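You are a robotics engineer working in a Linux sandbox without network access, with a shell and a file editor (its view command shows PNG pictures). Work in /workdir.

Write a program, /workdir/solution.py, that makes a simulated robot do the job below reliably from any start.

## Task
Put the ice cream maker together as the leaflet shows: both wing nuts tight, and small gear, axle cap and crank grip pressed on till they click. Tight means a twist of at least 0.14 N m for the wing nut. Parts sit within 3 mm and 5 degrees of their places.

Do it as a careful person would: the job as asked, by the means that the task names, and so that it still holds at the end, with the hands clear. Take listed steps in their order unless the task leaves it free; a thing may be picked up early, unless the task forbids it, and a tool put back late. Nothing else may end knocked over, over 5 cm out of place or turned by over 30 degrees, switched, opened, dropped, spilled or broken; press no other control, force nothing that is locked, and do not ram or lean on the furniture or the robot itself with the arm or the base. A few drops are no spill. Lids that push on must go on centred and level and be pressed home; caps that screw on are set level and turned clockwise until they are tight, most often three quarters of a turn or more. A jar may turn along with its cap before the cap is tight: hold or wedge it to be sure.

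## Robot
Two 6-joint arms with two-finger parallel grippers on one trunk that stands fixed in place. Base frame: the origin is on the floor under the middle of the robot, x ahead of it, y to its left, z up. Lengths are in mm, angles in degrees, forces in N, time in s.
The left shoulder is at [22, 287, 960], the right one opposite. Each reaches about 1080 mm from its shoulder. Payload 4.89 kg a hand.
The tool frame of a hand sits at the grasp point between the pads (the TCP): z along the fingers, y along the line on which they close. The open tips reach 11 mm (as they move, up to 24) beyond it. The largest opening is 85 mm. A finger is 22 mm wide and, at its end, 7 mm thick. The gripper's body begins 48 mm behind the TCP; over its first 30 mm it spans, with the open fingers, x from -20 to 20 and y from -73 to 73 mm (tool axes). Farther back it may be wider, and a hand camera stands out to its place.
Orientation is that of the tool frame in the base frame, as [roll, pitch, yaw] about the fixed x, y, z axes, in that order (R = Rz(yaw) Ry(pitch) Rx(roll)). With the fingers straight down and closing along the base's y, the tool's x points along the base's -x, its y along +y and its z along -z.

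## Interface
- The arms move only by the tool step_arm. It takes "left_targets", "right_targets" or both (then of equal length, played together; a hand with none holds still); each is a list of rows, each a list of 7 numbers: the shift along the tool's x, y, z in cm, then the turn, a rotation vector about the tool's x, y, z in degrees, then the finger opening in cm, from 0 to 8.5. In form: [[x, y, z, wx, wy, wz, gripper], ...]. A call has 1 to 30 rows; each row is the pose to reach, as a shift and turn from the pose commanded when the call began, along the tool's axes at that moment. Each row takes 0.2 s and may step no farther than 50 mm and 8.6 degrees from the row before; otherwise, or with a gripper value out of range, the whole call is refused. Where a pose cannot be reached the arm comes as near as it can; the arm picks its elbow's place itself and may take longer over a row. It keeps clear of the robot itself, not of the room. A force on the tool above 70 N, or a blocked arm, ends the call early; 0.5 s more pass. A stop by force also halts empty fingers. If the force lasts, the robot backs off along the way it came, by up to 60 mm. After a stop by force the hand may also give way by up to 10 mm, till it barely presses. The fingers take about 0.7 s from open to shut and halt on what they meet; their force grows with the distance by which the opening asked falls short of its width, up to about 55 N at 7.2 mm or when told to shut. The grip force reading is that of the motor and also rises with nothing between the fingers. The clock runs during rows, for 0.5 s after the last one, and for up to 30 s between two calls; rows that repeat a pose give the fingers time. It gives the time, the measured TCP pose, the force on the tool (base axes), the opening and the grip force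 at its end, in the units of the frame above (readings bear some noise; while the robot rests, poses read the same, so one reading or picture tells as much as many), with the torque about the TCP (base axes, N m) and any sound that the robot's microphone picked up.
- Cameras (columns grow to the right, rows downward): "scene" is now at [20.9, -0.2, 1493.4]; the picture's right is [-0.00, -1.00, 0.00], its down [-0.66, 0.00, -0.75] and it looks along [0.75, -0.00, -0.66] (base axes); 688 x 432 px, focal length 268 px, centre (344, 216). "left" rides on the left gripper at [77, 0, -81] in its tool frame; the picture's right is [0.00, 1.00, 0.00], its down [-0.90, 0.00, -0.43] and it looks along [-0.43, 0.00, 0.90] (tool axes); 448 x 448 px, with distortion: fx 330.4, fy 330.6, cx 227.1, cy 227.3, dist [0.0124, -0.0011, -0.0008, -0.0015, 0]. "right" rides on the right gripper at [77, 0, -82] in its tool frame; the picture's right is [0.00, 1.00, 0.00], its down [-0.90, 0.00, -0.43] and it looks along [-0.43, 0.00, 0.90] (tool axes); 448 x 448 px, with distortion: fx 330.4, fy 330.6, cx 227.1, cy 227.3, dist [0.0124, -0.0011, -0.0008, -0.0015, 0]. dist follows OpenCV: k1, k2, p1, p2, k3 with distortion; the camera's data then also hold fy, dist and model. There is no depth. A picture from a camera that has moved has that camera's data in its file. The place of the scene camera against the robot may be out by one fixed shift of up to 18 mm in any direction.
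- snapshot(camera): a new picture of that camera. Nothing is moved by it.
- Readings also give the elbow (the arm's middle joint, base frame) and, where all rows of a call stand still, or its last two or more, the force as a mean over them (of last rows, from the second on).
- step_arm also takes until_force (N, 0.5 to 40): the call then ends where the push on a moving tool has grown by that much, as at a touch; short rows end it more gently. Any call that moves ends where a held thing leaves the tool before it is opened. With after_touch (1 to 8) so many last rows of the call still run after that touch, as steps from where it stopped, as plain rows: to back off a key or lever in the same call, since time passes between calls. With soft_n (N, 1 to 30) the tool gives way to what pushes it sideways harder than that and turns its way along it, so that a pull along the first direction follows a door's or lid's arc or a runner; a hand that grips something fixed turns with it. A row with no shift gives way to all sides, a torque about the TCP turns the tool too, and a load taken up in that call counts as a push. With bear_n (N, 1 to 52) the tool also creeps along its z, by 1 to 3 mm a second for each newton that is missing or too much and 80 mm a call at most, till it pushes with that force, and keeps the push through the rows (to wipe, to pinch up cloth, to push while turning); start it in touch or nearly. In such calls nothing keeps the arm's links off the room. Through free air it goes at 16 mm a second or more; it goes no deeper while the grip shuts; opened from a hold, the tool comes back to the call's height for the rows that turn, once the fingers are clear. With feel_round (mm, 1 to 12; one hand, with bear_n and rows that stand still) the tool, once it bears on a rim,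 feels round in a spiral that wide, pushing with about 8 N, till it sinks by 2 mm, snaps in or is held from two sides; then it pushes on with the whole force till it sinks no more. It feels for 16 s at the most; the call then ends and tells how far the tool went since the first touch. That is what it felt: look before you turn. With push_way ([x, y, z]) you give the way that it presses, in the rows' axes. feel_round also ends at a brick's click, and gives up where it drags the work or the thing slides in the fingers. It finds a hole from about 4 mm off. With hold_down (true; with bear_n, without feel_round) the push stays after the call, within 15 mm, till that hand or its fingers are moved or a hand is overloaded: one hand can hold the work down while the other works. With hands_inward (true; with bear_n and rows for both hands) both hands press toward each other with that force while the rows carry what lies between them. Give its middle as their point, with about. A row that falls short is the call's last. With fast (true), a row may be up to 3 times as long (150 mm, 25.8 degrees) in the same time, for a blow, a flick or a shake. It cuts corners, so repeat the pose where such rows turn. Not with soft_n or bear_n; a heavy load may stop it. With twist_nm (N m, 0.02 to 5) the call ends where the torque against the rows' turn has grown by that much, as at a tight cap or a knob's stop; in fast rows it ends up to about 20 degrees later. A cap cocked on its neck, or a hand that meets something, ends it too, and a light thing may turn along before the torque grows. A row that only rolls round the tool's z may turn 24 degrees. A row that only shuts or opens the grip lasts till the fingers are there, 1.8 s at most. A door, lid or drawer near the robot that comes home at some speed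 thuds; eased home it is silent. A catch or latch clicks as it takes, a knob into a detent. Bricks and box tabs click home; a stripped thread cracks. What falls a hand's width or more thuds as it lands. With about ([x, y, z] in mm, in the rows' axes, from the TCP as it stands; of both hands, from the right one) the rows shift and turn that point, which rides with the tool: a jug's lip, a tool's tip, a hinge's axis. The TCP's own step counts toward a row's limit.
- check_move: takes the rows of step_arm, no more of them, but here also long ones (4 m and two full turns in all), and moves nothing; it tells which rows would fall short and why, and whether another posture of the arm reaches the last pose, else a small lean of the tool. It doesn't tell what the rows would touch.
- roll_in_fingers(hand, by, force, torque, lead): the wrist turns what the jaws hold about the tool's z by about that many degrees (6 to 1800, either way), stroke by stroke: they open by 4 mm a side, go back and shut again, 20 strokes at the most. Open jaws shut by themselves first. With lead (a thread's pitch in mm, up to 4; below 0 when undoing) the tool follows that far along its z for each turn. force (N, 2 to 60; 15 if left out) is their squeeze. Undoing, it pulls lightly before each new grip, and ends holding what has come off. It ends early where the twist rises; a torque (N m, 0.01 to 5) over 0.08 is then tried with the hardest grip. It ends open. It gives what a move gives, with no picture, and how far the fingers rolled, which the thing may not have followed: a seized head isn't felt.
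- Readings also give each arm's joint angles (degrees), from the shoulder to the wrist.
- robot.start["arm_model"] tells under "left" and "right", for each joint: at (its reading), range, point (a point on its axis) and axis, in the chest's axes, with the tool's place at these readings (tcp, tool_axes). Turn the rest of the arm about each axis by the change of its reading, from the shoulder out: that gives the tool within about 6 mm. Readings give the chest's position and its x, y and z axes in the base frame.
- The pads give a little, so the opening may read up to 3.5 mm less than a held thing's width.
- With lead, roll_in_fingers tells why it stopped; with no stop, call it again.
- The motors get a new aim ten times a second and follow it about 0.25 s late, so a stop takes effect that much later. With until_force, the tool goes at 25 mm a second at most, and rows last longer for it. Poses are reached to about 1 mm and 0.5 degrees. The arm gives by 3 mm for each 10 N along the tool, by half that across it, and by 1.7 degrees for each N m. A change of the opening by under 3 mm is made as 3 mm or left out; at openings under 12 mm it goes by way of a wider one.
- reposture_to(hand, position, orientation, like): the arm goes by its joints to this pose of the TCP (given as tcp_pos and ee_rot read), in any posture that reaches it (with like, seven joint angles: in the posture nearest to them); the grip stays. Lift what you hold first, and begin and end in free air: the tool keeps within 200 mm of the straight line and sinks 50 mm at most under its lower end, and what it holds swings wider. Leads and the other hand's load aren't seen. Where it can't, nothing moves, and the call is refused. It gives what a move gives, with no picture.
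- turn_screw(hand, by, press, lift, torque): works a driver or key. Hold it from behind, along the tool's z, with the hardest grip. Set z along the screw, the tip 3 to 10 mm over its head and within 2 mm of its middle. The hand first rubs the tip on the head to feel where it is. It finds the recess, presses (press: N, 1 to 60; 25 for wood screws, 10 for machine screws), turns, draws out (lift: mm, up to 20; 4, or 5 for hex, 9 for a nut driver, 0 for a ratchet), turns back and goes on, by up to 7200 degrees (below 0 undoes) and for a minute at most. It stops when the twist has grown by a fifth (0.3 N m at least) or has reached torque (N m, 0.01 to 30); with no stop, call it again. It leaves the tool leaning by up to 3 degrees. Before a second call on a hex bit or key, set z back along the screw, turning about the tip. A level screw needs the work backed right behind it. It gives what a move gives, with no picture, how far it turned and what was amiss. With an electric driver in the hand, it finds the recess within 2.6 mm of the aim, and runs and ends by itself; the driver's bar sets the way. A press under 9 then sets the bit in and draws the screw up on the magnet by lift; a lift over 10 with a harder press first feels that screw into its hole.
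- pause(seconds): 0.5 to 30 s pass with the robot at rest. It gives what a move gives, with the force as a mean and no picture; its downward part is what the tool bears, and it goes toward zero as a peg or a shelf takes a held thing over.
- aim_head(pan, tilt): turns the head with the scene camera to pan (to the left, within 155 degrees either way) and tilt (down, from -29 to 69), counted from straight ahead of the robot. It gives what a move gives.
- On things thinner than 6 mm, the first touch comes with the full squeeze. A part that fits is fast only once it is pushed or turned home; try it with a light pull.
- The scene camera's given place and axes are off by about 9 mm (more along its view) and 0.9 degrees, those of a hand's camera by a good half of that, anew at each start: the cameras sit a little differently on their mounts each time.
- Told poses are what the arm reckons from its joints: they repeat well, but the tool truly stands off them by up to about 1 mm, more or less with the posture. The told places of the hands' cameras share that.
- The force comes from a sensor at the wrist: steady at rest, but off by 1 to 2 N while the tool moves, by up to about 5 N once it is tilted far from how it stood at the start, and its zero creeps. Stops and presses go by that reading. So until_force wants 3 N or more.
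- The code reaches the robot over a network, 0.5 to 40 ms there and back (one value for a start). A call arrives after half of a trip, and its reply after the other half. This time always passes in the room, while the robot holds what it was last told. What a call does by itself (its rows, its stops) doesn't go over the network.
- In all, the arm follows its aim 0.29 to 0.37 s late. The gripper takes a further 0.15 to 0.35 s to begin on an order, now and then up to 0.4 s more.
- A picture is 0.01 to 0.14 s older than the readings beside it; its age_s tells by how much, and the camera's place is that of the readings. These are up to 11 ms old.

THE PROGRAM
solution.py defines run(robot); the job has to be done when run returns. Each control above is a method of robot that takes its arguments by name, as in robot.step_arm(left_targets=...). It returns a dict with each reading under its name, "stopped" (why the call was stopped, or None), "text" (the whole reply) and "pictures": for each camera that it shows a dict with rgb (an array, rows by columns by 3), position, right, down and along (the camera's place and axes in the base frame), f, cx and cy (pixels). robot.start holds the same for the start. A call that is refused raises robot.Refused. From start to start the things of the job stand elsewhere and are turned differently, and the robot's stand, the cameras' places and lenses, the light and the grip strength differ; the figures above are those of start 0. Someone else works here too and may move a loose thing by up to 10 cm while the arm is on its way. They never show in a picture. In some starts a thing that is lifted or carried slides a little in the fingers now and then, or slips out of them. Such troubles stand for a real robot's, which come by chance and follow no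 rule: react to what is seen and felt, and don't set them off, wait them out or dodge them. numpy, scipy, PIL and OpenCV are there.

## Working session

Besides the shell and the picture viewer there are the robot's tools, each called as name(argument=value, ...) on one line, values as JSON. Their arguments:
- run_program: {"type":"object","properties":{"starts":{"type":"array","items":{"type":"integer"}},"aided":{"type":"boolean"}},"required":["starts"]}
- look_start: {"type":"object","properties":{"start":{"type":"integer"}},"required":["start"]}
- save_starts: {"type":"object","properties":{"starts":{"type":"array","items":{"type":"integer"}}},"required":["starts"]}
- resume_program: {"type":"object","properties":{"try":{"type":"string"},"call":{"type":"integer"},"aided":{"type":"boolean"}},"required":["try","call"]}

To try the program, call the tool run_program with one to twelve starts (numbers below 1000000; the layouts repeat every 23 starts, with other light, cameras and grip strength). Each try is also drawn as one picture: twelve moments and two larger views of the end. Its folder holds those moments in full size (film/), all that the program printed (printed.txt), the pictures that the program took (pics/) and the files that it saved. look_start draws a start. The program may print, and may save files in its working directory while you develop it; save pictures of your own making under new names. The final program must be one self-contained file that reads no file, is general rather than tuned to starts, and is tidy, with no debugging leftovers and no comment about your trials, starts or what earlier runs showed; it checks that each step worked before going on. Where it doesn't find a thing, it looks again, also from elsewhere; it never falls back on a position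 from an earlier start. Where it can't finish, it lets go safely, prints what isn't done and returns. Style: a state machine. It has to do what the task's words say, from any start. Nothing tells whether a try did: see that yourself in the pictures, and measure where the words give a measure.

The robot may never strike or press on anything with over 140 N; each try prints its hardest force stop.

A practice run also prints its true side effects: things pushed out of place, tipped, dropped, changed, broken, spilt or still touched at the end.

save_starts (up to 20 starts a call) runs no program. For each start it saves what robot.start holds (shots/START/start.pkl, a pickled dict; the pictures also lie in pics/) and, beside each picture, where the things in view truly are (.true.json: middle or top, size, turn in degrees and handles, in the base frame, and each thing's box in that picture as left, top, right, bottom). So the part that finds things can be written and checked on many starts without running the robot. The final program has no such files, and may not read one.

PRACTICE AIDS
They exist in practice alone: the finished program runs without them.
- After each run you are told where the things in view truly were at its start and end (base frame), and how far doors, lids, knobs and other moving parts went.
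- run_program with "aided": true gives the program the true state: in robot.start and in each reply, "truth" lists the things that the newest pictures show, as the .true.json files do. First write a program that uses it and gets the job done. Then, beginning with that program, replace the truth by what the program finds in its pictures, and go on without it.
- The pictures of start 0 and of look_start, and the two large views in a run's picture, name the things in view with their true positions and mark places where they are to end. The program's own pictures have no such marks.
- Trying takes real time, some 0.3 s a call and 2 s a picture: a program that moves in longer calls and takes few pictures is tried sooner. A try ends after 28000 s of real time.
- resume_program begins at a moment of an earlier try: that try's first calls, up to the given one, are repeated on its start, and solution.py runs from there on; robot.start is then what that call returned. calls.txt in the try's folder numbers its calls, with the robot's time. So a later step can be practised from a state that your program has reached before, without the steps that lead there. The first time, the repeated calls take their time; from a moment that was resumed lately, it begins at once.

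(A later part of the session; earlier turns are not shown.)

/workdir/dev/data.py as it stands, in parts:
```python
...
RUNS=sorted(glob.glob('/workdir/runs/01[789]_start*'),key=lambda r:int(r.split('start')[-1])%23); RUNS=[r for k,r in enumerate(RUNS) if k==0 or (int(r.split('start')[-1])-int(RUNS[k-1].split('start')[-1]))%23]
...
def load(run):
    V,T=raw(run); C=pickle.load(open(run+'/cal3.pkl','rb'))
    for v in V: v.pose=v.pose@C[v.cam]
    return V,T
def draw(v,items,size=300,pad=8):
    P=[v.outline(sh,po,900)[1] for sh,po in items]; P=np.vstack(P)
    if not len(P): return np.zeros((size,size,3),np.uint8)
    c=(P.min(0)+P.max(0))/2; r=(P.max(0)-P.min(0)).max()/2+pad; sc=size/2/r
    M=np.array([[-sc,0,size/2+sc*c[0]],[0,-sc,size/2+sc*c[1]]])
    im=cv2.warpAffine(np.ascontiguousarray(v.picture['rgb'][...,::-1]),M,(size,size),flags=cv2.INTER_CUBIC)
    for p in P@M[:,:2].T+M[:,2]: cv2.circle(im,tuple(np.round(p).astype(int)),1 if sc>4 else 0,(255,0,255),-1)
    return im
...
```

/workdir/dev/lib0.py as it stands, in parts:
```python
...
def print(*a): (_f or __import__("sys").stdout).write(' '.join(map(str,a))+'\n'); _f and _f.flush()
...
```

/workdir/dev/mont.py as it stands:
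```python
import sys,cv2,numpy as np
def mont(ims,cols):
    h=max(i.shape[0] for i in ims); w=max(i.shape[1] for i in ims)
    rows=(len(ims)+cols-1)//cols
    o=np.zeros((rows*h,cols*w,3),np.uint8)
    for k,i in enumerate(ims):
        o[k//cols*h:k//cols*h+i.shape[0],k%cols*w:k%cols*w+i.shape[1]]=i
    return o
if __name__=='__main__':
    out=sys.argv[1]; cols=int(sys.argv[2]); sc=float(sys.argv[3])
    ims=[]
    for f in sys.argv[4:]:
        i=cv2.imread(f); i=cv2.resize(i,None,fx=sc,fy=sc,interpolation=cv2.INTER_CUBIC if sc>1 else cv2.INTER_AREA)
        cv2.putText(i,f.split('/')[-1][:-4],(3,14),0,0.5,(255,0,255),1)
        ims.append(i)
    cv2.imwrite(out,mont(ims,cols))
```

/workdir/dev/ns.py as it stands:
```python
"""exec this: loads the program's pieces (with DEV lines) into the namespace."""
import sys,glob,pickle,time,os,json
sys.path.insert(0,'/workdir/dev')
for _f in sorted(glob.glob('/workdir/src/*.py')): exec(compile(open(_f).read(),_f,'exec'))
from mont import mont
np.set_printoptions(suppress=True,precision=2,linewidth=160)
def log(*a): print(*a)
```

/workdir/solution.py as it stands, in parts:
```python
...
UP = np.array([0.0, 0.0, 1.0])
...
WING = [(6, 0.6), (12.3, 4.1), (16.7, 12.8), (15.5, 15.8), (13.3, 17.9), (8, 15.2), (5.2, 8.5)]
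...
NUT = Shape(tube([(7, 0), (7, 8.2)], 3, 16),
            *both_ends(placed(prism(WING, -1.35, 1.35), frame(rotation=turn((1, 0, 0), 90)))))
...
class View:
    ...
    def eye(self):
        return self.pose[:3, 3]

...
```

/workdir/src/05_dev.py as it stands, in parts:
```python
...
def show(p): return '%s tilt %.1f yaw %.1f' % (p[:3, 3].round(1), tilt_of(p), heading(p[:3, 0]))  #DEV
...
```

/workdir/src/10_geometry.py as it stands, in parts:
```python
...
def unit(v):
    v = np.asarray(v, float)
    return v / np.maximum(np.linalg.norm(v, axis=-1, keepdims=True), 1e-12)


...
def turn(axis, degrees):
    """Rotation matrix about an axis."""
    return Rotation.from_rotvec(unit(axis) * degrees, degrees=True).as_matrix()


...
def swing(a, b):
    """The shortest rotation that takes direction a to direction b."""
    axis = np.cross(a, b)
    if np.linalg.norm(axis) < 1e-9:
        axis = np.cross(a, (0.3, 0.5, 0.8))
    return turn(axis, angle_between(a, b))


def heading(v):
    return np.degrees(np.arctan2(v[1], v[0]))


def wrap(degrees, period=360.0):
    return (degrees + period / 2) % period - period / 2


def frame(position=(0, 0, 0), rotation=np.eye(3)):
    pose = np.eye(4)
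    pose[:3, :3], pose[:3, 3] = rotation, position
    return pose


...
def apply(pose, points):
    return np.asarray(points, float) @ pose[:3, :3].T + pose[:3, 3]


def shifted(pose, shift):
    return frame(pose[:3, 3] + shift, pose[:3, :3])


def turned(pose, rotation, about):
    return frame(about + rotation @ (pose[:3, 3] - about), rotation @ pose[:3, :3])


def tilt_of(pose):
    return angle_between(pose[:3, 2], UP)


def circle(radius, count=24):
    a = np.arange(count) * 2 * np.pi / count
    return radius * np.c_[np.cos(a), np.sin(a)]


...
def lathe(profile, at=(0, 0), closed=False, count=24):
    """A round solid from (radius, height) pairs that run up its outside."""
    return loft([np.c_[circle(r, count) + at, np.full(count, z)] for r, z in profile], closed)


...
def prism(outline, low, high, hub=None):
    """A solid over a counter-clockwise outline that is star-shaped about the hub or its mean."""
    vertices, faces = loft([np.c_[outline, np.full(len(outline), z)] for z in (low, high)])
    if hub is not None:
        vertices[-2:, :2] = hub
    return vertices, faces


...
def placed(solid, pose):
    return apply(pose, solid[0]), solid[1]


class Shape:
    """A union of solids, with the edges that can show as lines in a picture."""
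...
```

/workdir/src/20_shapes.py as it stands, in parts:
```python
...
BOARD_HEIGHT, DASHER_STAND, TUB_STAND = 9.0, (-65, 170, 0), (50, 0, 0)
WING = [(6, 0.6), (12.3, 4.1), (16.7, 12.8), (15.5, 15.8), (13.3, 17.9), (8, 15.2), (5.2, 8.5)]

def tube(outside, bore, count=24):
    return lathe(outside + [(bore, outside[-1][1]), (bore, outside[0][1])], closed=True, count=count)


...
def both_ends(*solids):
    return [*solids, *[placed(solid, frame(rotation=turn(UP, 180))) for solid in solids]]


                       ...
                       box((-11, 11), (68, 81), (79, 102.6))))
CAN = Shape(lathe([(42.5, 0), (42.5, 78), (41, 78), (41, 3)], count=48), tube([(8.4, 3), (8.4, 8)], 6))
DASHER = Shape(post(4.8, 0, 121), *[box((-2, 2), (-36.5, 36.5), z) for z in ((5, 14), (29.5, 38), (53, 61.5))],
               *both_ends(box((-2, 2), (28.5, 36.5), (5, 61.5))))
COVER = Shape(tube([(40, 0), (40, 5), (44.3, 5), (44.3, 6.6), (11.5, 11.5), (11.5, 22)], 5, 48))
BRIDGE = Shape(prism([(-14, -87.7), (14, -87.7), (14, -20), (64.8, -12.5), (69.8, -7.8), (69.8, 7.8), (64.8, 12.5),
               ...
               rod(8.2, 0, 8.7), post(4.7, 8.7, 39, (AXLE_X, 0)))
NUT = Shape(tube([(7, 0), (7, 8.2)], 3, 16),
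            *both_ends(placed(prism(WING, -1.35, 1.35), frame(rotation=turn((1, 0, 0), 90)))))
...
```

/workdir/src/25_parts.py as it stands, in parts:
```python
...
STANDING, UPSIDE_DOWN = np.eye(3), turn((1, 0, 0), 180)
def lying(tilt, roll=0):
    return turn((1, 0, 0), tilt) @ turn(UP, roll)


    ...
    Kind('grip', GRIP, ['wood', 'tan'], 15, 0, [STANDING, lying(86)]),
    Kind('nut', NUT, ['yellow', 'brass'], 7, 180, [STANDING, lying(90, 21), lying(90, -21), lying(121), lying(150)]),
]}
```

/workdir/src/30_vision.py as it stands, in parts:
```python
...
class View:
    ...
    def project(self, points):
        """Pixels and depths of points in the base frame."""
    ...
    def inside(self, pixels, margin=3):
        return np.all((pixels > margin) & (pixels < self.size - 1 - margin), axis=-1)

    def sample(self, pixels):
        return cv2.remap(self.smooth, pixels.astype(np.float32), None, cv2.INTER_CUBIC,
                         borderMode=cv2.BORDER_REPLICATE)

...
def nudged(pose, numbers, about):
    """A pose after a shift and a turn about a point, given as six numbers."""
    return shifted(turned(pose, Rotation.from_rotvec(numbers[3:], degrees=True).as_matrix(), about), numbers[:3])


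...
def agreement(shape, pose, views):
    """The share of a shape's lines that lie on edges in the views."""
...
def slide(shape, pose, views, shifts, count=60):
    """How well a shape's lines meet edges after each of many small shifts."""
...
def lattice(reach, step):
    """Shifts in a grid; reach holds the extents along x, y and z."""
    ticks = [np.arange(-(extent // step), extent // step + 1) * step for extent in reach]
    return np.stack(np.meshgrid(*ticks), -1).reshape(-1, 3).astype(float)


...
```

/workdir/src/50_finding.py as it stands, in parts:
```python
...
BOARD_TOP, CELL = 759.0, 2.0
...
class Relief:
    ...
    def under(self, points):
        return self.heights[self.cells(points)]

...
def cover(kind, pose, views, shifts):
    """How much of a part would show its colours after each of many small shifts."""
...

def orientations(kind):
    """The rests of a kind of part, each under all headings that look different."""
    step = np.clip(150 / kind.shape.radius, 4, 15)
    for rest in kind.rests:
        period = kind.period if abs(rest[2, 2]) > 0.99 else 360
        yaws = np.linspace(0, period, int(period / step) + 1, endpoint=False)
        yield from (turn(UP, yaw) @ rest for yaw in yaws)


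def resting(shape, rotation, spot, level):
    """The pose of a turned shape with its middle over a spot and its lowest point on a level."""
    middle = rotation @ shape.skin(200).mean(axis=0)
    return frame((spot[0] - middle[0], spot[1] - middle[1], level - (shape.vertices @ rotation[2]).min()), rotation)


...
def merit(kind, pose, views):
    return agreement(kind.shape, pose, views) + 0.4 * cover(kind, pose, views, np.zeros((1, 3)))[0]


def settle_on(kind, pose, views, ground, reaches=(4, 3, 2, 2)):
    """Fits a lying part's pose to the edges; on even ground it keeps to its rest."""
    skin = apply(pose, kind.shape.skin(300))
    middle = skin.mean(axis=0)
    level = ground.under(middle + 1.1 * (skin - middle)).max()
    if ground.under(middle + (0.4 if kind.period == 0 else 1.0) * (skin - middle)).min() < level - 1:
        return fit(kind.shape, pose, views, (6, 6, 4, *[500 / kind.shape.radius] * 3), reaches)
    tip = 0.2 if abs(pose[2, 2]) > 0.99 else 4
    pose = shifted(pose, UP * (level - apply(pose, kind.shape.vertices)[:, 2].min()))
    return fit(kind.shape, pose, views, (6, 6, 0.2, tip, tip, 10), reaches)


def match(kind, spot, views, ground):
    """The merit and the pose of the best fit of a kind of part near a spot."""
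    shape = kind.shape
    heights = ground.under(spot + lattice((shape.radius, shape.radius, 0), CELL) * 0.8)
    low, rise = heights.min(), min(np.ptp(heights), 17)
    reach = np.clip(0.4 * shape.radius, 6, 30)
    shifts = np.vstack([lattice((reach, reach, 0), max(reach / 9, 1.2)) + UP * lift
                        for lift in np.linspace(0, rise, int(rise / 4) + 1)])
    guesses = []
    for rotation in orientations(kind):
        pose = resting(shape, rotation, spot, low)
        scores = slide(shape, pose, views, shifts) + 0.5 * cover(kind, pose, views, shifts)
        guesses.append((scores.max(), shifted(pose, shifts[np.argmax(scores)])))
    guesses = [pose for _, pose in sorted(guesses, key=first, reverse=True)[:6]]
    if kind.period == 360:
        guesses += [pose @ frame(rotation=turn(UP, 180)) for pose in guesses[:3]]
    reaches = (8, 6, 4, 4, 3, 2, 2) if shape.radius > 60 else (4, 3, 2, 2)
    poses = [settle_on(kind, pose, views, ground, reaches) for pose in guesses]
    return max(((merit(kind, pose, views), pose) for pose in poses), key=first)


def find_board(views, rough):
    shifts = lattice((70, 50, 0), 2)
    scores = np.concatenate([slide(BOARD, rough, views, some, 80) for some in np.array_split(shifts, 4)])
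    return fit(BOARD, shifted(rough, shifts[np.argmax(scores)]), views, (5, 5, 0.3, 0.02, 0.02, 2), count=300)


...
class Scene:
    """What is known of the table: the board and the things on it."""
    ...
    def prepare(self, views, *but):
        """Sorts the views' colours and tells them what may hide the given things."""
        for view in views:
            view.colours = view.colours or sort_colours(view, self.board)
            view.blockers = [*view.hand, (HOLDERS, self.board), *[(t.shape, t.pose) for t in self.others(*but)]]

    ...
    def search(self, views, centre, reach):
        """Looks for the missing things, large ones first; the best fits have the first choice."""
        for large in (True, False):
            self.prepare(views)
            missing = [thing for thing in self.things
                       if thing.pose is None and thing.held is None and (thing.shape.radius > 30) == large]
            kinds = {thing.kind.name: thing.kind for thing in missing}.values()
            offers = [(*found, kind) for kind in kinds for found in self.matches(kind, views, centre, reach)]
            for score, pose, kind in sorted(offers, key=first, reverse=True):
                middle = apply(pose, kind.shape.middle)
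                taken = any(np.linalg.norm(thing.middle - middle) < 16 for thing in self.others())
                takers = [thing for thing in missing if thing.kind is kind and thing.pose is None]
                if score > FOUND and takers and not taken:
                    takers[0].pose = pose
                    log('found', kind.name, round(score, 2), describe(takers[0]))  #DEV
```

View /workdir/dev/m.png

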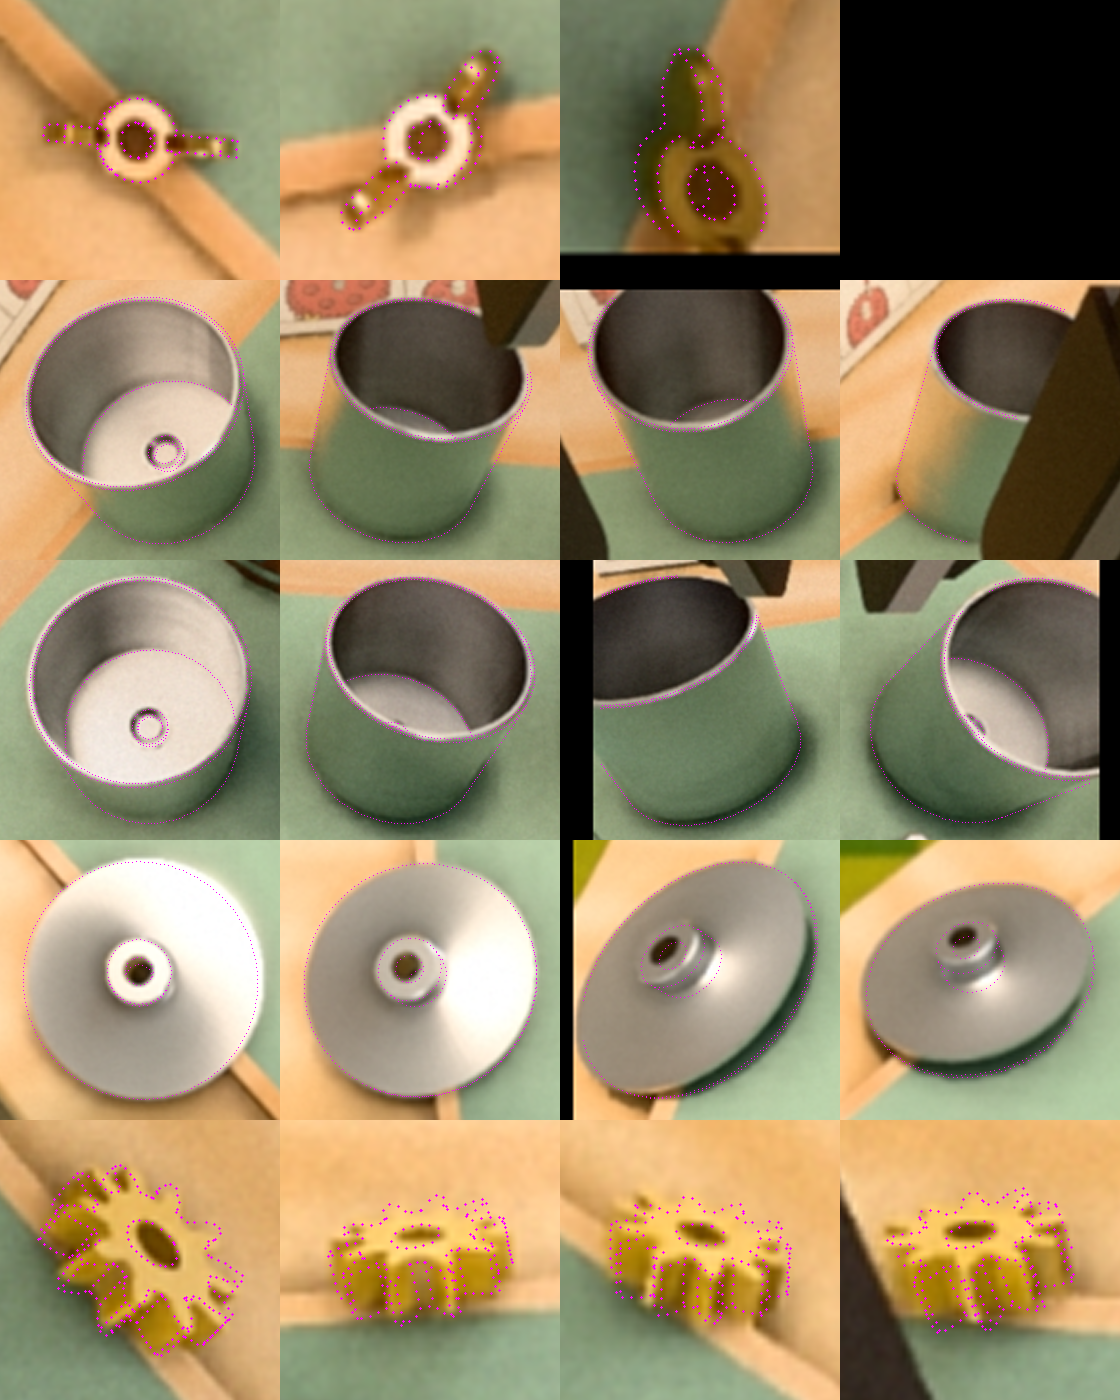

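```bash
cd /workdir && cat > /tmp/a.py <<'E'
exec(open('/workdir/dev/ns.py').read()); exec(open('/workdir/dev/data.py').read())
from scipy.optimize import minimize
data=[]
for i in (1,2,5,7,9,11,15,19,20,21):
    V,T=load(RUNS[i]); board,P=pickle.load(open(RUNS[i]+'/scene.pkl','rb')); data.append(([v for v in V if v.cam=='left'],T))
def circ(key,zs,rs,foot):
    # edge strength on level circles about the true axis
    out=np.zeros((len(zs),len(rs))); n=0
    for V,T in data:
        c=np.array(T[key]['centre'],float); c[2]=759
        if T[key]['tilt']: continue
        for v in V:
            if not v.inside(v.project(c+UP*foot)[0],50): continue
            for a,z in enumerate(zs):
                for b,r in enumerate(rs):
                    p=np.c_[circle(r,48),np.full(48,z)]+c; px=v.project(p)[0]; t=np.roll(px,1,0)-np.roll(px,-1,0); nn=unit(t[:,::-1]*(1,-1))
                    d=np.linalg.norm(v.sample((px+nn*.5)[None])-v.sample((px-nn*.5)[None]),axis=2)[0]/(v.sample(px[None])[0].mean(1)+40)
                    out[a,b]+=np.minimum(d,.4).mean()
            n+=1
    print(key,'z\\r',rs); 
    for z,row in zip(zs,out/n): print(z,(row*100).round().astype(int))
circ('can',np.arange(75,81.),np.arange(37,45,.5),78)
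circ('can',np.arange(2,16.,2),np.arange(4,11,.5),40)
circ('can',np.arange(0,8.,1),np.arange(37,44,.5),40)
circ('cover',np.arange(19,24.),np.arange(3.5,13.5,.5),10)
circ('cover',np.arange(3,9.),np.arange(41,46,.5),10)
E
python3 /tmp/a.py
```

```text
can z\r [37.  37.5 38.  38.5 39.  39.5 40.  40.5 41.  41.5 42.  42.5 43.  43.5 44.  44.5]
75.0 [ 8  9 10 11 13 14 16 18 20 20 20 19 16 14 12  9]
76.0 [ 7  9 11 13 14 16 18 20 22 23 23 20 17 14 10  8]
77.0 [ 7  8 11 14 17 19 21 22 23 22 22 20 17 13 10  7]
78.0 [ 6  8 11 14 19 23 25 25 22 19 19 17 15 12  9  7]
79.0 [ 8  9 12 15 21 24 25 23 19 17 17 15 13 11  9  7]
80.0 [ 9 11 14 16 20 21 21 19 17 16 15 14 13 11  9  8]
can z\r [ 4.   4.5  5.   5.5  6.   6.5  7.   7.5  8.   8.5  9.   9.5 10.  10.5]
2.0 [ 5  6  7  8  9 10  9  9  8  8  8  8  8  7]
4.0 [ 5  7  9 10 11 10  9  8  8  9  9  9  8  7]
6.0 [ 7  9 10 11 10  9  8  9 10 10 10  9  8  6]
8.0 [ 9  9 10  9  9  9  9 10 11 11 10  8  6  4]
10.0 [ 9  9  9  9  9  9 10 11 11 10  8  6  5  4]
12.0 [ 9  9  9  9 10 10 11 10  9  8  7  6  5  4]
14.0 [ 8  9 10 10 10  9  9  9  8  7  6  6  5  5]
can z\r [37.  37.5 38.  38.5 39.  39.5 40.  40.5 41.  41.5 42.  42.5 43.  43.5]
0.0 [5 5 6 6 6 7 7 8 9 9 9 9 9 8]
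1.0 [ 5  5  5  6  6  7  7  9  9 10 10  9  8  7]
2.0 [ 5  5  5  5  6  6  7  9 10 10  9  8  7  6]
3.0 [ 5  5  5  6  6  7  8  9  9 10  9  7  6  6]
4.0 [5 5 6 6 6 7 8 8 8 8 8 7 7 6]
5.0 [5 5 6 6 7 8 8 7 7 6 7 7 7 6]
6.0 [5 6 6 7 7 8 7 6 6 6 6 7 7 6]
7.0 [5 6 7 7 7 7 6 6 5 6 6 6 6 6]
cover z\r [ 3.5  4.   4.5  5.   5.5  6.   6.5  7.   7.5  8.   8.5  9.   9.5 10.  10.5 11.  11.5 12.  12.5 13. ]
19.0 [22 23 24 24 22 20 17 14 12 10  9 10 11 13 16 18 19 19 16 13]
20.0 [23 27 29 29 28 24 18 14 10  8  6  6  8 11 15 19 22 22 18 14]
21.0 [24 29 34 35 33 27 20 13  8  5  4  4  6 10 14 19 22 23 19 14]
22.0 [23 31 35 36 34 29 21 12  7  4  3  4  6 10 15 18 20 20 17 14]
23.0 [23 29 32 33 32 27 20 13  8  6  5  6  8 11 14 16 16 15 14 12]
cover z\r [41.  41.5 42.  42.5 43.  43.5 44.  44.5 45.  45.5]
3.0 [ 9 10 12 13 13 13 14 14 14 14]
4.0 [ 8  9 11 13 14 14 14 14 14 14]
5.0 [ 6  8 10 12 15 16 16 15 15 14]
6.0 [ 4  6  8 11 14 17 19 19 16 15]
7.0 [ 3  4  6 10 14 18 20 21 19 15]
8.0 [ 2  3  5  8 13 18 20 21 19 15]
```

```bash
cd /workdir && python3 - <<'E'
s=open('src/20_shapes.py').read()
s=s.replace("CAN = Shape(lathe([(42.5, 0), (42.5, 78), (41, 78), (41, 3)], count=48), tube([(8.4, 3), (8.4, 8)], 6))","CAN = Shape(lathe([(42.3, 0), (42.6, 77), (39.9, 78.2), (41.3, 2)], count=48), tube([(8.3, 2), (8.3, 8)], 5.5))")
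s=s.replace("[(40, 0), (40, 5), (44.3, 5), (44.3, 6.6), (11.5, 11.5), (11.5, 22)]","[(40, 0), (40, 5.3), (44.3, 5.3), (44.3, 7.1), (11.7, 11.5), (11.7, 21.5)]")
open('src/20_shapes.py','w').write(s)
s=open('src/50_finding.py').read()
a=s.index("    heights = ground.under(spot + lattice((shape.radius"); b=s.index("    guesses = [pose for _, pose in sorted")
s=s[:a]+'''    around = lattice((shape.radius, shape.radius, 0), CELL) * 0.8
    heights = ground.under(spot + around)
    low, rise = heights.min(), min(np.ptp(heights), 17)
    slope = np.linalg.lstsq(around, np.minimum(heights - low, rise), rcond=None)[0]
    leans = [np.eye(3)] + [swing(UP, UP - 1.3 * slope)] * bool(np.linalg.norm(slope) > 0.05)
    reach = np.clip(0.4 * shape.radius, 6, 30)
    shifts = np.vstack([lattice((reach, reach, 0), max(reach / 9, 1.2)) + UP * lift
                        for lift in np.linspace(0, rise, int(rise / 3) + 1)])
    guesses = []
    for rotation, lean in itertools.product(orientations(kind), leans):
        pose = resting(shape, lean @ rotation, spot, low)
        scores = slide(shape, pose, views, shifts) + 0.5 * cover(kind, pose, views, shifts)
        guesses.append((scores.max(), shifted(pose, shifts[np.argmax(scores)])))
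'''+s[b:]
s=s.replace('''        return fit(kind.shape, pose, views, (6, 6, 4, *[500 / kind.shape.radius] * 3), reaches)''','''        return fit(kind.shape, pose, views, (6, 6, 4, *[500 / kind.shape.radius] * 3), reaches[:2] + reaches)''')
s=s.replace("for large in (True, False):","for large in (True, False, False):")
s=s.replace("    return max(((merit(kind, pose, views), pose) for pose in poses), key=first)","    return max(((merit(kind, pose, views), pose) for pose in poses), key=first)")
open('src/50_finding.py','w').write(s)
E
export OMP_NUM_THREADS=1; python3 dev/t_find.py $(seq 0 2 22) > /tmp/o0 2>&1 & python3 dev/t_find.py $(seq 1 2 22) > /tmp/o1 2>&1; wait; cat /tmp/o0 /tmp/o1 | sed 's/np.float64//g'
```

```text
0 61 min ((0.76), 'tub')   (nut close 0.85 . ] tilt 89.0 yaw 108.1 roll -20 true tilt 90)
2 45 min ((0.7), 'can') BAD spacer [0.8 0.2 0.2] tilt 5/0 yaw -0   (nut close 0.89 .8] tilt 122.7 yaw -146.5 roll 2 true tilt 121)   (nut close 0.70 6.2] tilt 95.2 yaw -155.5 roll 9 true tilt 90) BAD nut [0.3 0.3 0.2] tilt 95/90 yaw -5
4 60 min ((0.79), 'can')   (nut close 0.83 5.9] tilt 94.1 yaw -149.0 roll 9 true tilt 90)   (nut close 0.82 769. ] tilt 2.9 yaw 131.9 roll 3 true tilt 0)
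6 41 min ((0.72), 'dasher')   (nut close 0.68 .7] tilt 113.0 yaw -94.0 roll -5 true tilt 90) BAD nut [-0.2  0.1  1.7] tilt 113/90 yaw 2
8 45 min ((0.63), 'can')   (nut close 0.79 .8] tilt 147.0 yaw -78.4 roll -1 true tilt 145)   (nut close 0.74 9] tilt 115.4 yaw -110.6 roll -3 true tilt 90) BAD nut [ 1.1 -0.5 -1.1] tilt 115/90 yaw 0
10 61 min ((0.69), 'wheel')   (nut close 0.88 66.6] tilt 89.3 yaw 82.7 roll -1 true tilt 90)   (nut close 0.82 . ] tilt 87.2 yaw -17.8 roll -20 true tilt 86)
12 41 min ((0.63), 'tub')   (nut close 0.75 .1] tilt 88.3 yaw 164.5 roll -11 true tilt 90) BAD nut [1.8 2.  0.1] tilt 88/90 yaw -1
14 48 min ((0.65), 'grip')   (nut close 0.65 66.1] tilt 84.0 yaw 75.8 roll 15 true tilt 90) BAD nut [0.6 0.2 0.1] tilt 84/90 yaw 5   (nut close 0.64 .6] tilt 10.5 yaw 144.6 roll -10 true tilt 10)
16 49 min ((0.66), 'tub')   (nut close 0.80 .9] tilt 91.2 yaw -179.2 roll -0 true tilt 90)   (nut close 0.73 6.3] tilt 87.5 yaw 70.9 roll -12 true tilt 90) BAD nut [ 1.3 -1.8  0.3] tilt 88/90 yaw -5
18 45 min ((0.71), 'dasher')   (nut close 0.67 5.9] tilt 94.0 yaw -59.5 roll 17 true tilt 90)   (nut close 0.70  768. ] tilt 1.8 yaw 0.3 roll -2 true tilt 0)
20 43 min ((0.62), 'can')   (nut close 0.67 66. ] tilt 88.1 yaw 87.5 roll 13 true tilt 90)   (nut close 0.63 66.1] tilt 92.8 yaw -56.7 roll 8 true tilt 90)
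22 34 min ((0.76), 'can')   (nut close 0.82 66.1] tilt 88.2 yaw 84.0 roll -6 true tilt 90)   (nut close 0.85 5.6] tilt 121.0 yaw -70.8 roll 3 true tilt 121)
1 53 min ((0.7), 'tub')   (nut close 0.73 6.1] tilt 94.7 yaw -157.2 roll 9 true tilt 90)   (nut close 0.71 6.2] tilt 93.8 yaw -54.5 roll -2 true tilt 90)
3 50 min ((0.61), 'bush')   (nut close 0.62 5.9] tilt 89.3 yaw -24.5 roll 14 true tilt 90)   (nut close 0.67 759.6] tilt 3.3 yaw 117.9 roll 3 true tilt 0)
5 43 min ((0.73), 'nut')   (nut close 0.87 .1] tilt 90.9 yaw -137.7 roll 22 true tilt 90)   (nut close 0.55  760. ] tilt 5.8 yaw 1.1 roll -6 true tilt 21) BAD nut [ 0.2 -0.7 -1. ] tilt 6/21 yaw -7
7 49 min ((0.76), 'wheel')   (nut close 0.61 4 761.4] tilt 6.4 yaw 0.9 roll 5 true tilt 18) BAD nut [0.5 0.4 0.4] tilt 6/18 yaw -6   (nut close 0.73 56.6] tilt 86.9 yaw 123.2 roll 2 true tilt 90)
9 36 min ((0.69), 'spacer')   (nut close 0.66 6.1] tilt 96.0 yaw -68.2 roll 14 true tilt 90) BAD nut [-0.8 -0.4  0.1] tilt 96/90 yaw -5   (nut close 0.71 6.2] tilt 91.1 yaw -172.8 roll 8 true tilt 90)
11 36 min ((0.7), 'tub')   (nut close 0.79 766.1] tilt 87.6 yaw -2.3 roll 6 true tilt 90)   (nut close 0.73 66.2] tilt 88.0 yaw 43.8 roll 18 true tilt 90) BAD nut [0.9 1.4 0.2] tilt 88/90 yaw 8
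13 52 min ((0.7), 'can') BAD spacer [ 0.8  0.1 -0.2] tilt 7/0 yaw -0   (nut close 0.77 . ] tilt 91.0 yaw -164.0 roll -7 true tilt 90)   (nut close 0.77 66. ] tilt 88.1 yaw 142.1 roll 6 true tilt 90)
15 43 min ((0.75), 'can')   (nut close 0.81 6.6] tilt 92.3 yaw -38.6 roll -9 true tilt 90)   (nut close 0.84 7. ] tilt 91.2 yaw -114.1 roll 2 true tilt 90)
17 57 min ((0.72), 'tub')   (nut close 0.73 .3] tilt 96.0 yaw -93.4 roll -14 true tilt 90) BAD nut [0.7 0.  0.3] tilt 96/90 yaw 2 BAD nut [1.  1.  0.8] tilt 84/90 yaw 1
19 34 min ((0.75), 'gear')   (nut close 0.73 66.1] tilt 90.0 yaw -7.4 roll -7 true tilt 90)   (nut close 0.71 1] tilt 91.0 yaw -130.4 roll -10 true tilt 90)
21 52 min ((0.67), 'spacer') BAD spacer [-0.3 -2.2  2.5] tilt 17/0 yaw 0   (nut close 0.66 66.2] tilt 86.4 yaw 34.0 roll 16 true tilt 90) BAD nut [-0.2 -1.   0.2] tilt 86/90 yaw 6   (nut close 0.73 6. ] tilt 90.8 yaw -178.6 roll 2 true tilt 90)
```

```bash
cd /workdir && cat > /tmp/a.py <<'E'
exec(open('/workdir/dev/ns.py').read()); exec(open('/workdir/dev/data.py').read())
ims=[]
for i,k in((6,0),(8,1),(8,0),(5,1),(7,0),(3,0),(20,1),(2,0),(15,1)):
    V,T=load(RUNS[i]); board,P=pickle.load(open(RUNS[i]+'/scene.pkl','rb')); p=P[-2+k]; c=apply(p,NUT.middle)
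    cl=[v for v in V if 'nut' in v.tag and v.inside(v.project(c)[0],190)][:2]
    print(i,show(p),[round(np.linalg.norm(v.eye-c)) for v in cl])
    ims+=[draw(v,[(NUT,p)],250) for v in cl]+[np.zeros((250,250,3),np.uint8)]*(2-len(cl))
cv2.imwrite('/workdir/dev/m.png',mont(ims,6))
E
python3 /tmp/a.py
```

```text
6 [688.  406.2 762.2] tilt 113.0 yaw -94.0 [208, 208]
8 [834.6 200.5 768.8] tilt 115.4 yaw -110.6 [327, 328]
8 [685.7 418.1 766.3] tilt 147.0 yaw -78.4 [204, 206]
5 [627.3 212.4 751.1] tilt 5.8 yaw 1.1 [204, 204]
7 [629.3 243.8 752.5] tilt 6.4 yaw 0.9 [205, 205]
3 [742.9 103.8 765.8] tilt 89.3 yaw -24.5 [327, 326]
20 [677.2 286.7 766.5] tilt 92.8 yaw -56.7 [195, 194]
2 [668.5 285.7 760.6] tilt 122.7 yaw -146.5 [199, 199]
15 [709.1 420.6 767.2] tilt 91.2 yaw -114.1 [199, 199]
```

View /workdir/dev/m.png

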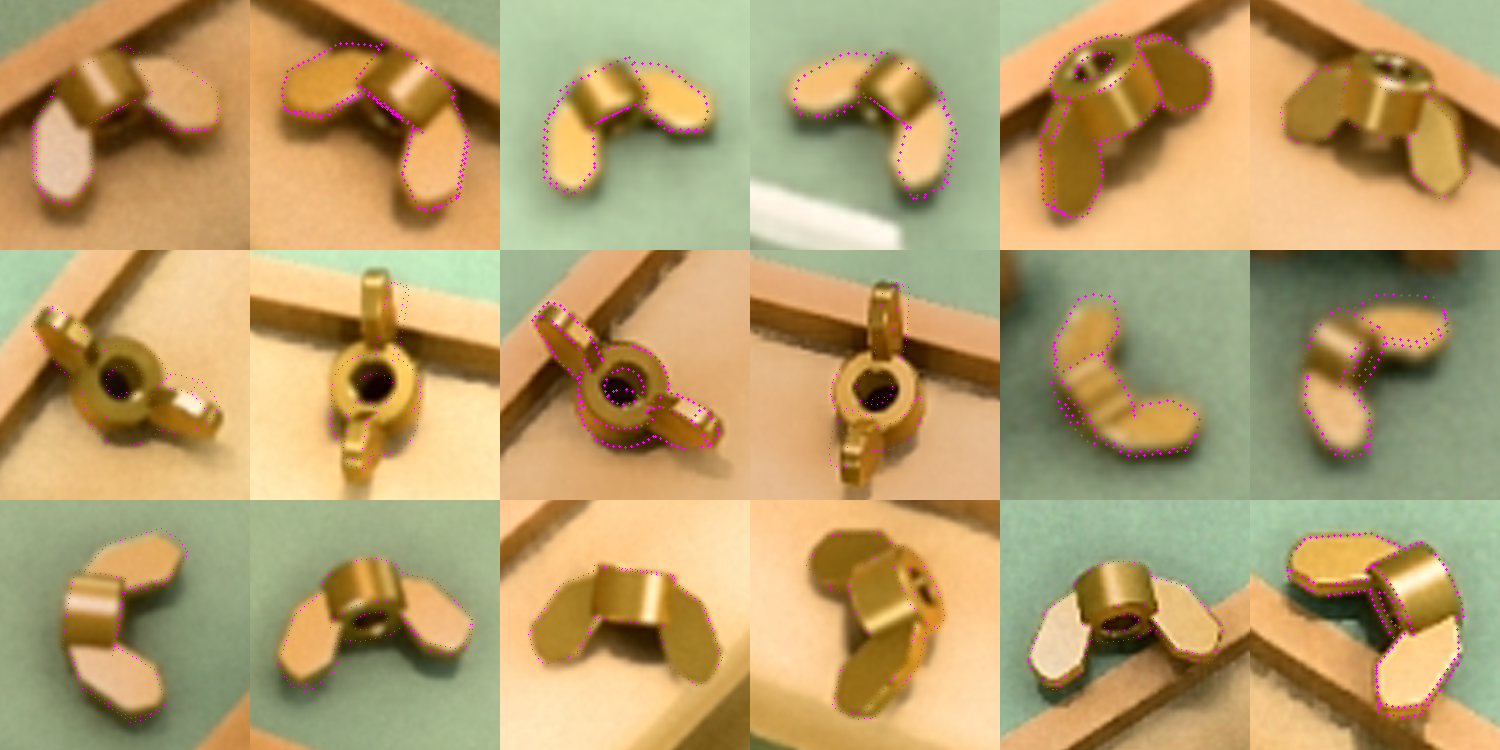

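```bash
cd /workdir && python3 - <<'E'
s=open('src/50_finding.py').read()
a=s.index('def orientations'); b=s.index('def resting')
s=s[:a]+'''def headings(kind, rest, step):
    """A rest of a kind of part under all headings that look different."""
    period = kind.period if abs(rest[2, 2]) > 0.99 else 360
    return [turn(UP, yaw) @ rest for yaw in np.linspace(0, period, max(round(period / step), 1), endpoint=False)]


'''+s[b:]
a=s.index("    guesses = []\n    for rotation, lean"); b=s.index("    reaches = (8, 6")
s=s[:a]+'''    guesses = []
    for rest, lean in itertools.product(kind.rests, leans):
        tries = []
        for rotation in headings(kind, rest, np.clip(240 / shape.radius, 4, 15)):
            pose = resting(shape, lean @ rotation, spot, low)
            scores = slide(shape, pose, views, shifts) + 0.5 * cover(kind, pose, views, shifts)
            tries.append((scores.max(), shifted(pose, shifts[np.argmax(scores)])))
        guesses += [pose for _, pose in sorted(tries, key=first, reverse=True)[:2 + 4 // len(kind.rests)]]
    if kind.period == 360:
        guesses += [pose @ frame(rotation=turn(UP, 180)) for pose in guesses[:3]]
'''+s[b:]
s=s.replace("if shape.radius > 60 else (4, 3, 2, 2)","if shape.radius > 60 else (5, 4, 3, 2, 2)")
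s=s.replace('''    tip = 0.2 if abs(pose[2, 2]) > 0.99 else 4
    pose = shifted(pose, UP * (level - apply(pose, kind.shape.vertices)[:, 2].min()))
    return fit(kind.shape, pose, views, (6, 6, 0.2, tip, tip, 10), reaches)
''','''    turns = (0.2, 0.2, 10) if abs(pose[2, 2]) > 0.99 else (10, 1, 10)
    pose = shifted(pose, UP * (level - apply(pose, kind.shape.vertices)[:, 2].min()))
    return fit(kind.shape, pose, views, (6, 6, 0.2, *turns), reaches, turn(UP, heading(pose[:3, 2])))
''')
open('src/50_finding.py','w').write(s)
s=open('src/25_parts.py').read()
s=s.replace("[STANDING, lying(90, 21), lying(90, -21), lying(121), lying(150)]","\n         [STANDING, lying(90), lying(90, 17), lying(90, -17), lying(121), lying(148)]").replace("180, \n","180,\n")
open('src/25_parts.py','w').write(s)
E
cat > dev/t_nut.py <<'E'
exec(open('/workdir/dev/ns.py').read()); exec(open('/workdir/dev/data.py').read())
cv2.setNumThreads(1); ims=[]
for i in map(int,sys.argv[1:]):
    V,T=load(RUNS[i]); board,P=pickle.load(open(RUNS[i]+'/scene.pkl','rb')); scene=Scene(board); out=[]
    for t,p in zip(scene.things,P): t.pose=p
    for th in scene.things[-2:]:
        t=min((t for k,t in T.items() if 'nut' in k),key=lambda t:np.linalg.norm(th.middle-t['centre']))
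        cl=[v for v in V if 'nut' in v.tag and v.inside(v.project(th.middle)[0],190)][:2]
        if len(cl)<2: continue
        scene.prepare(cl,th); t0=time.time(); m,th.pose=match(th.kind,th.middle,cl,scene.ground)
        out.append('%.2f d%d e%s tilt %.0f/%d yaw %.0f roll %.0f %.0fs'%(m,np.linalg.norm(cl[0].eye-th.middle),(th.middle-t['centre']).round(1),tilt_of(th.pose),t['tilt'],wrap(heading(th.pose[:3,0])-t['yaw'],180),np.degrees(np.arcsin(th.pose[2,0])),time.time()-t0))
    print(i,' | '.join(out),flush=True)
    pickle.dump((scene.board,[t.pose for t in scene.things]),open(RUNS[i]+'/scene.pkl','wb'))
E
export OMP_NUM_THREADS=1; python3 dev/t_nut.py $(seq 0 2 22) > /tmp/o0 2>&1 & python3 dev/t_nut.py $(seq 1 2 22) > /tmp/o1 2>&1; wait; sort -n /tmp/o0 /tmp/o1
```

```text
0 0.85 d208 e[ 0.8  0.4 -0. ] tilt 89/90 yaw 1 roll -20 2s
1 0.77 d322 e[-0.2  0.4 -0.1] tilt 93/90 yaw -2 roll 1 1s | 0.71 d202 e[ 0.1 -0.6  0.1] tilt 94/90 yaw -0 roll -2 2s
2 0.88 d199 e[ 0.2  1.  -0.2] tilt 122/121 yaw 0 roll 2 1s | 0.76 d319 e[ 0.5  0.6 -0. ] tilt 92/90 yaw -1 roll -0 1s
3 0.70 d327 e[-0.2 -0.1 -0.3] tilt 90/90 yaw -0 roll -0 1s | 0.67 d325 e[-0.  -0.3  0.5] tilt 3/0 yaw 1 roll 3 2s
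4 0.85 d323 e[-0.1 -0.5 -0.2] tilt 91/90 yaw -1 roll 0 1s | 0.82 d322 e[-0.  -0.8  1. ] tilt 3/0 yaw 1 roll 3 2s
5 0.86 d322 e[-0.4  0.6 -0.1] tilt 90/90 yaw -0 roll 21 1s | 0.57 d202 e[ 0.3 -0.1  0.8] tilt 3/21 yaw -3 roll 2 1s
6 0.68 d208 e[-0.1 -0.1  1.3] tilt 113/90 yaw 1 roll -4 2s
7 0.79 d205 e[0.5 0.2 0.2] tilt 18/18 yaw 0 roll 16 1s | 0.74 d324 e[ 1.6  0.4 -0.3] tilt 90/90 yaw -0 roll -1 1s
8 0.77 d204 e[0.1 0.2 0.6] tilt 143/145 yaw 1 roll -3 2s | 0.75 d325 e[-0.1  0.5  0.1] tilt 91/90 yaw 3 roll -4 1s
9 0.75 d194 e[-0.8 -1.  -0. ] tilt 91/90 yaw 0 roll -1 1s | 0.75 d314 e[-0.6  0.2 -0.1] tilt 91/90 yaw -0 roll 3 1s
10 0.88 d201 e[0.3 0.2 0.6] tilt 89/90 yaw -0 roll -1 2s | 0.82 d322 e[ 0.1  0.3 -0.1] tilt 87/86 yaw -1 roll -20 2s
11 0.84 d193 e[ 1.   0.6 -0.2] tilt 90/90 yaw 1 roll 1 1s | 0.81 d311 e[ 0.8  1.1 -0.1] tilt 89/90 yaw -3 roll -3 1s
12 0.81 d317 e[ 1.7  1.6 -0.1] tilt 90/90 yaw -0 roll -1 1s
13 0.83 d323 e[ 1.1  0.5 -0.3] tilt 90/90 yaw -1 roll 0 1s | 0.85 d202 e[ 1.   0.1 -0.2] tilt 90/90 yaw -0 roll -0 1s
14 0.69 d315 e[ 0.4 -0.3 -0.2] tilt 90/90 yaw 1 roll -1 1s | 0.64 d314 e[ 0.2 -0.3 -0.3] tilt 8/10 yaw 1 roll -8 2s
15 0.83 d319 e[ 0.2 -0.7  0.4] tilt 93/90 yaw -1 roll 1 1s | 0.84 d199 e[-0.   0.2  1. ] tilt 91/90 yaw -0 roll 2 2s
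16 0.80 d201 e[ 0.8 -0.7  0.9] tilt 91/90 yaw -0 roll -0 2s | 0.76 d322 e[ 1.3 -1.5  0.2] tilt 90/90 yaw -3 roll -3 1s
17 0.79 d199 e[ 0.9 -0.1  0.3] tilt 92/90 yaw 2 roll -3 1s
18 0.74 d328 e[ 0.1 -0.4 -0.4] tilt 91/90 yaw 0 roll 0 1s | 0.69 d327 e[ 0.8 -0.1  0. ] tilt 2/0 yaw 0 roll 1 2s
19 0.83 d189 e[ 0.  -0.  -0.3] tilt 89/90 yaw 0 roll 0 1s | 0.80 d189 e[ 0.4  0.4 -0.3] tilt 89/90 yaw 1 roll 1 1s
20 0.71 d315 e[-0.9  0.4 -0.3] tilt 90/90 yaw -1 roll -0 1s | 0.70 d195 e[-0.9 -0.3 -0.2] tilt 90/90 yaw 0 roll -0 1s
21 0.74 d323 e[-0.5 -0.8  0. ] tilt 90/90 yaw -0 roll -0 1s | 0.74 d202 e[-0.2 -0.9 -0. ] tilt 91/90 yaw 0 roll 2 2s
22 0.86 d191 e[ 0.9 -0.1 -0.1] tilt 88/90 yaw -0 roll -1 1s | 0.86 d191 e[ 0.1  0.7 -0.4] tilt 121/121 yaw 1 roll 2 1s
```

```bash
cd /workdir && cat > /tmp/a.py <<'E'
exec(open('/workdir/dev/ns.py').read()); exec(open('/workdir/dev/data.py').read())
D=[]
for i in (0,1,2,7,8,9,10,11,13,15,16,17,19,20,21,22,4,18):
    V,T=load(RUNS[i]); board,P=pickle.load(open(RUNS[i]+'/scene.pkl','rb'))
    for p in P[-2:]:
        c=apply(p,NUT.middle); cl=[v for v in V if 'nut' in v.tag and v.inside(v.project(c)[0],190) and (np.linalg.norm(v.eye-c)<230 or p[2,2]>.99)][:2]
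        if len(cl)==2: D.append([p,cl])
    del V
def make(q):
    return Shape(tube([(q[0],0),(q[0],q[1])],q[2],16),*both_ends(placed(prism(q[4:].reshape(-1,2),-q[3],q[3]),frame(rotation=turn((1,0,0),90)))))
q=np.r_[7,8.2,3,1.35,np.ravel(WING)]
def score(q):
    s=make(q); return np.mean([agreement(s,p,v) for p,v in D])
for it in range(5):
    s=make(q)
    for d in D: d[0]=fit(s,d[0],d[1],(2,2,.5,2,2,4),(2,2))
    best=score(q); h=.4 if it<3 else .2
    for k in range(len(q)):
        for sg in(1,-1):
            r=q.copy(); r[k]+=sg*h*(.5 if k<4 else 1); sc=score(r)
            if sc>best+.0005: q,best=r,sc; break
    print(len(D),round(best,3),q[:4],q[4:].reshape(-1,2).round(1).tolist(),flush=True)
E
OMP_NUM_THREADS=1 python3 /tmp/a.py > /tmp/o0 &
cat > /tmp/b2.py <<'E'
exec(open('/workdir/dev/ns.py').read()); exec(open('/workdir/dev/data.py').read())
rng=np.random.default_rng(0)
for i,k,base in((5,1,STANDING),(6,0,None)):
    V,T=load(RUNS[i]); board,P=pickle.load(open(RUNS[i]+'/scene.pkl','rb')); p=P[-2+k]; c=apply(p,NUT.middle); scene=Scene(board)
    cl=[v for v in V if 'nut' in v.tag and v.inside(v.project(c)[0],190)][:2]; scene.prepare(cl); R=[]
    for n in range(150):
        g=nudged(p,np.r_[rng.normal(0,1,3),rng.normal(0,14,3)],c); g=fit(NUT,g,cl,(6,6,4,25,25,25),(4,3,2,2)); R.append((merit(KINDS['nut'],g,cl),g))
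    R.sort(key=first,reverse=True)
    for m,g in R[:40:4]: print(i,round(m,2),apply(g,NUT.middle).round(1),round(tilt_of(g)),round(heading(g[:3,2])),round(heading(g[:3,0])))
E
OMP_NUM_THREADS=1 python3 /tmp/b2.py; wait; cat /tmp/o0
```

```text
5 0.81 [628.  213.1 761.7] 20 163 7
5 0.8 [628.1 213.  761.6] 20 163 7
5 0.8 [628.1 213.1 761.7] 20 163 7
5 0.79 [628.  213.  761.5] 22 167 8
5 0.79 [628.1 213.1 761.7] 20 162 7
5 0.78 [628.2 213.  761.6] 20 162 7
5 0.67 [627.8 213.1 762.1] 31 -179 10
5 0.66 [628.1 212.9 761.9] 12 168 6
5 0.63 [627.7 213.1 762.3] 31 -169 2
5 0.62 [628.5 213.1 760.8] 27 122 4
6 0.69 [679.9 407.1 758.5] 113 174 -94
6 0.68 [679.9 407.  758.4] 113 174 -94
6 0.68 [679.9 406.9 758.6] 113 172 -95
6 0.68 [679.6 407.3 759.4] 113 174 -94
6 0.68 [679.8 407.1 758.7] 113 174 -94
6 0.67 [679.9 407.  758.3] 113 174 -94
6 0.67 [679.9 406.9 758.2] 113 173 -95
6 0.67 [679.9 406.9 758.3] 113 174 -95
6 0.67 [679.9 406.9 758.2] 113 173 -95
6 0.66 [679.9 406.7 758.2] 114 172 -96
20 0.582 [7.   8.4  3.   1.35] [[6.0, 0.6], [12.3, 4.1], [16.7, 12.4], [15.5, 15.8], [12.9, 17.9], [8.0, 15.2], [4.8, 8.5]]
20 0.593 [7.   8.4  3.   1.35] [[5.6, 0.6], [11.9, 3.7], [16.3, 12.0], [15.5, 15.8], [12.9, 17.9], [8.0, 15.2], [4.8, 8.5]]
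20 0.596 [7.   8.4  3.   1.35] [[5.6, 0.6], [11.9, 3.7], [16.3, 12.0], [15.5, 15.8], [12.9, 17.9], [8.0, 15.2], [4.8, 8.5]]
20 0.601 [6.9  8.4  3.1  1.35] [[5.6, 0.6], [11.9, 3.9], [16.3, 12.0], [15.5, 15.8], [12.9, 17.9], [8.0, 15.2], [4.8, 8.5]]
20 0.604 [6.9  8.4  3.1  1.35] [[5.6, 0.6], [11.9, 3.9], [16.3, 12.0], [15.5, 15.8], [12.9, 17.9], [8.0, 15.2], [4.8, 8.7]]
```

```bash
cd /workdir && python3 - <<'E'
s=open('src/20_shapes.py').read()
s=s.replace("[(6, 0.6), (12.3, 4.1), (16.7, 12.8), (15.5, 15.8), (13.3, 17.9), (8, 15.2), (5.2, 8.5)]","[(5.6, 0.6), (11.9, 3.9), (16.4, 12.2), (15.5, 15.8), (12.9, 17.9), (8, 15.2), (4.8, 8.6)]").replace("tube([(7, 0), (7, 8.2)], 3, 16)","tube([(7, 0), (7, 8.4)], 3, 16)")
open('src/20_shapes.py','w').write(s)
s=open('src/50_finding.py').read()
a=s.index('def settle_on'); b=s.index('def match')
s=s[:a]+'''def even_level(shape, pose, ground):
    """The height of the ground under a part if that is even enough for it to lie flat, else None."""
    skin = apply(pose, shape.skin(300))
    middle = skin.mean(axis=0)
    level = ground.under(middle + 1.1 * (skin - middle)).max()
    foot = skin[skin[:, 2] < skin[:, 2].min() + 3]
    support = middle + 0.4 * (foot - middle) if np.linalg.norm(foot.mean(axis=0)[:2] - middle[:2]) < 3 else skin
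    return level if ground.under(support).min() > level - 1 else None


def settle_on(kind, pose, views, ground):
    """Fits a loose part's pose to the edges, and gives its merit; on even ground it keeps to its rest."""
    shape = kind.shape
    level, reaches = even_level(shape, pose, ground), (8, 6, 4, 3, 2, 2) if shape.radius > 60 else (5, 4, 3, 2, 2)
    if level is None:
        pose = fit(shape, pose, views, (6, 6, 4, *[500 / shape.radius] * 3), reaches[:2] + reaches)
    else:
        turns = (0.2, 0.2, 10) if abs(pose[2, 2]) > 0.99 else (10, 1, 10)
        pose = shifted(pose, UP * (level - apply(pose, shape.vertices)[:, 2].min()))
        pose = fit(shape, pose, views, (6, 6, 0.2, *turns), reaches, turn(UP, heading(pose[:3, 2])))
    return merit(kind, pose, views), pose


'''+s[b:]
a=s.index("    reaches = (8, 6, 4, 4"); b=s.index('def find_board')
s=s[:a]+'''    best = max((settle_on(kind, pose, views, ground) for pose in guesses), key=first)
    for size in (220, 150) * (best[0] > 0.45 and even_level(shape, best[1], ground) is None):
        jolts = [turned(best[1], turn((*axis, spin), size / shape.radius), apply(best[1], shape.middle))
                 for axis, spin in zip(circle(1, 8), (0.4, -0.4) * 4)]
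        best = max([best, *(settle_on(kind, pose, views, ground) for pose in jolts)], key=first)
    return best


'''+s[b:]
open('src/50_finding.py','w').write(s)
E
export OMP_NUM_THREADS=1; python3 dev/t_find.py $(seq 0 2 22) > /tmp/o0 2>&1 & python3 dev/t_find.py $(seq 1 2 22) > /tmp/o1 2>&1; wait; sort -n /tmp/o0 /tmp/o1 | sed 's/np.float64//g; s/  (nut close \([0-9.]*\)[^)]*)/ n\1/g'
```

```text
                                                            ~~~~~~~~~~~~^^^^^^^^^^^^^^^^^^^^^^^^^^^^
                                                            ~~~~~~~~~~~~^^^^^^^^^^^^^^^^^^^^^^^^^^^^
                ~~~~~~~~~~~^~~~~~~~~~~~~~~~~~~~~~~~~~~~~~~~~~~~~~~~~~~~~~~~~~~~~~~~~~~~~~~~~
                ~~~~~~~~~~~^~~~~~~~~~~~~~~~~~~~~~~~~~~~~~~~~~~~~~~~~~~~~~~~~~~~~~~~~~~~~~~~~
            ~~~~~^^^^^^^^^^^^^^^^^^^^^^^^^^^^^^^^^
            ~~~~~^^^^^^^^^^^^^^^^^^^^^^^^^^^^^^^^^
    for size in (220, 150) * (best[0] > 0.45 and even_level(shape, best[1], ground) is None):
    for size in (220, 150) * (best[0] > 0.45 and even_level(shape, best[1], ground) is None):
    offers = [(*found, kind) for kind in kinds for found in self.matches(kind, views, centre, reach)]
    offers = [(*found, kind) for kind in kinds for found in self.matches(kind, views, centre, reach)]
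    return [match(kind, spot, facing, self.ground) for spot, facing in shown if facing]
    return [match(kind, spot, facing, self.ground) for spot, facing in shown if facing]
    scene.search(V,scene.board[:3,3],(230,480)); out=[]
    scene.search(V,scene.board[:3,3],(230,480)); out=[]
    ~~~~~~~~~~~~^^^^^^^^^^^^^^^^^^^^^^^^^^^^^^^
    ~~~~~~~~~~~~^^^^^^^^^^^^^^^^^^^^^^^^^^^^^^^
  File "/workdir/dev/t_find.py", line 7, in <module>
  File "/workdir/dev/t_find.py", line 7, in <module>
  File "/workdir/src/50_finding.py", line 183, in match
  File "/workdir/src/50_finding.py", line 183, in match
  File "/workdir/src/50_finding.py", line 233, in matches
  File "/workdir/src/50_finding.py", line 233, in matches
  File "/workdir/src/50_finding.py", line 242, in search
  File "/workdir/src/50_finding.py", line 242, in search
Traceback (most recent call last):
Traceback (most recent call last):
TypeError: can't multiply sequence by non-int of type 'numpy.bool'
TypeError: can't multiply sequence by non-int of type 'numpy.bool'
```

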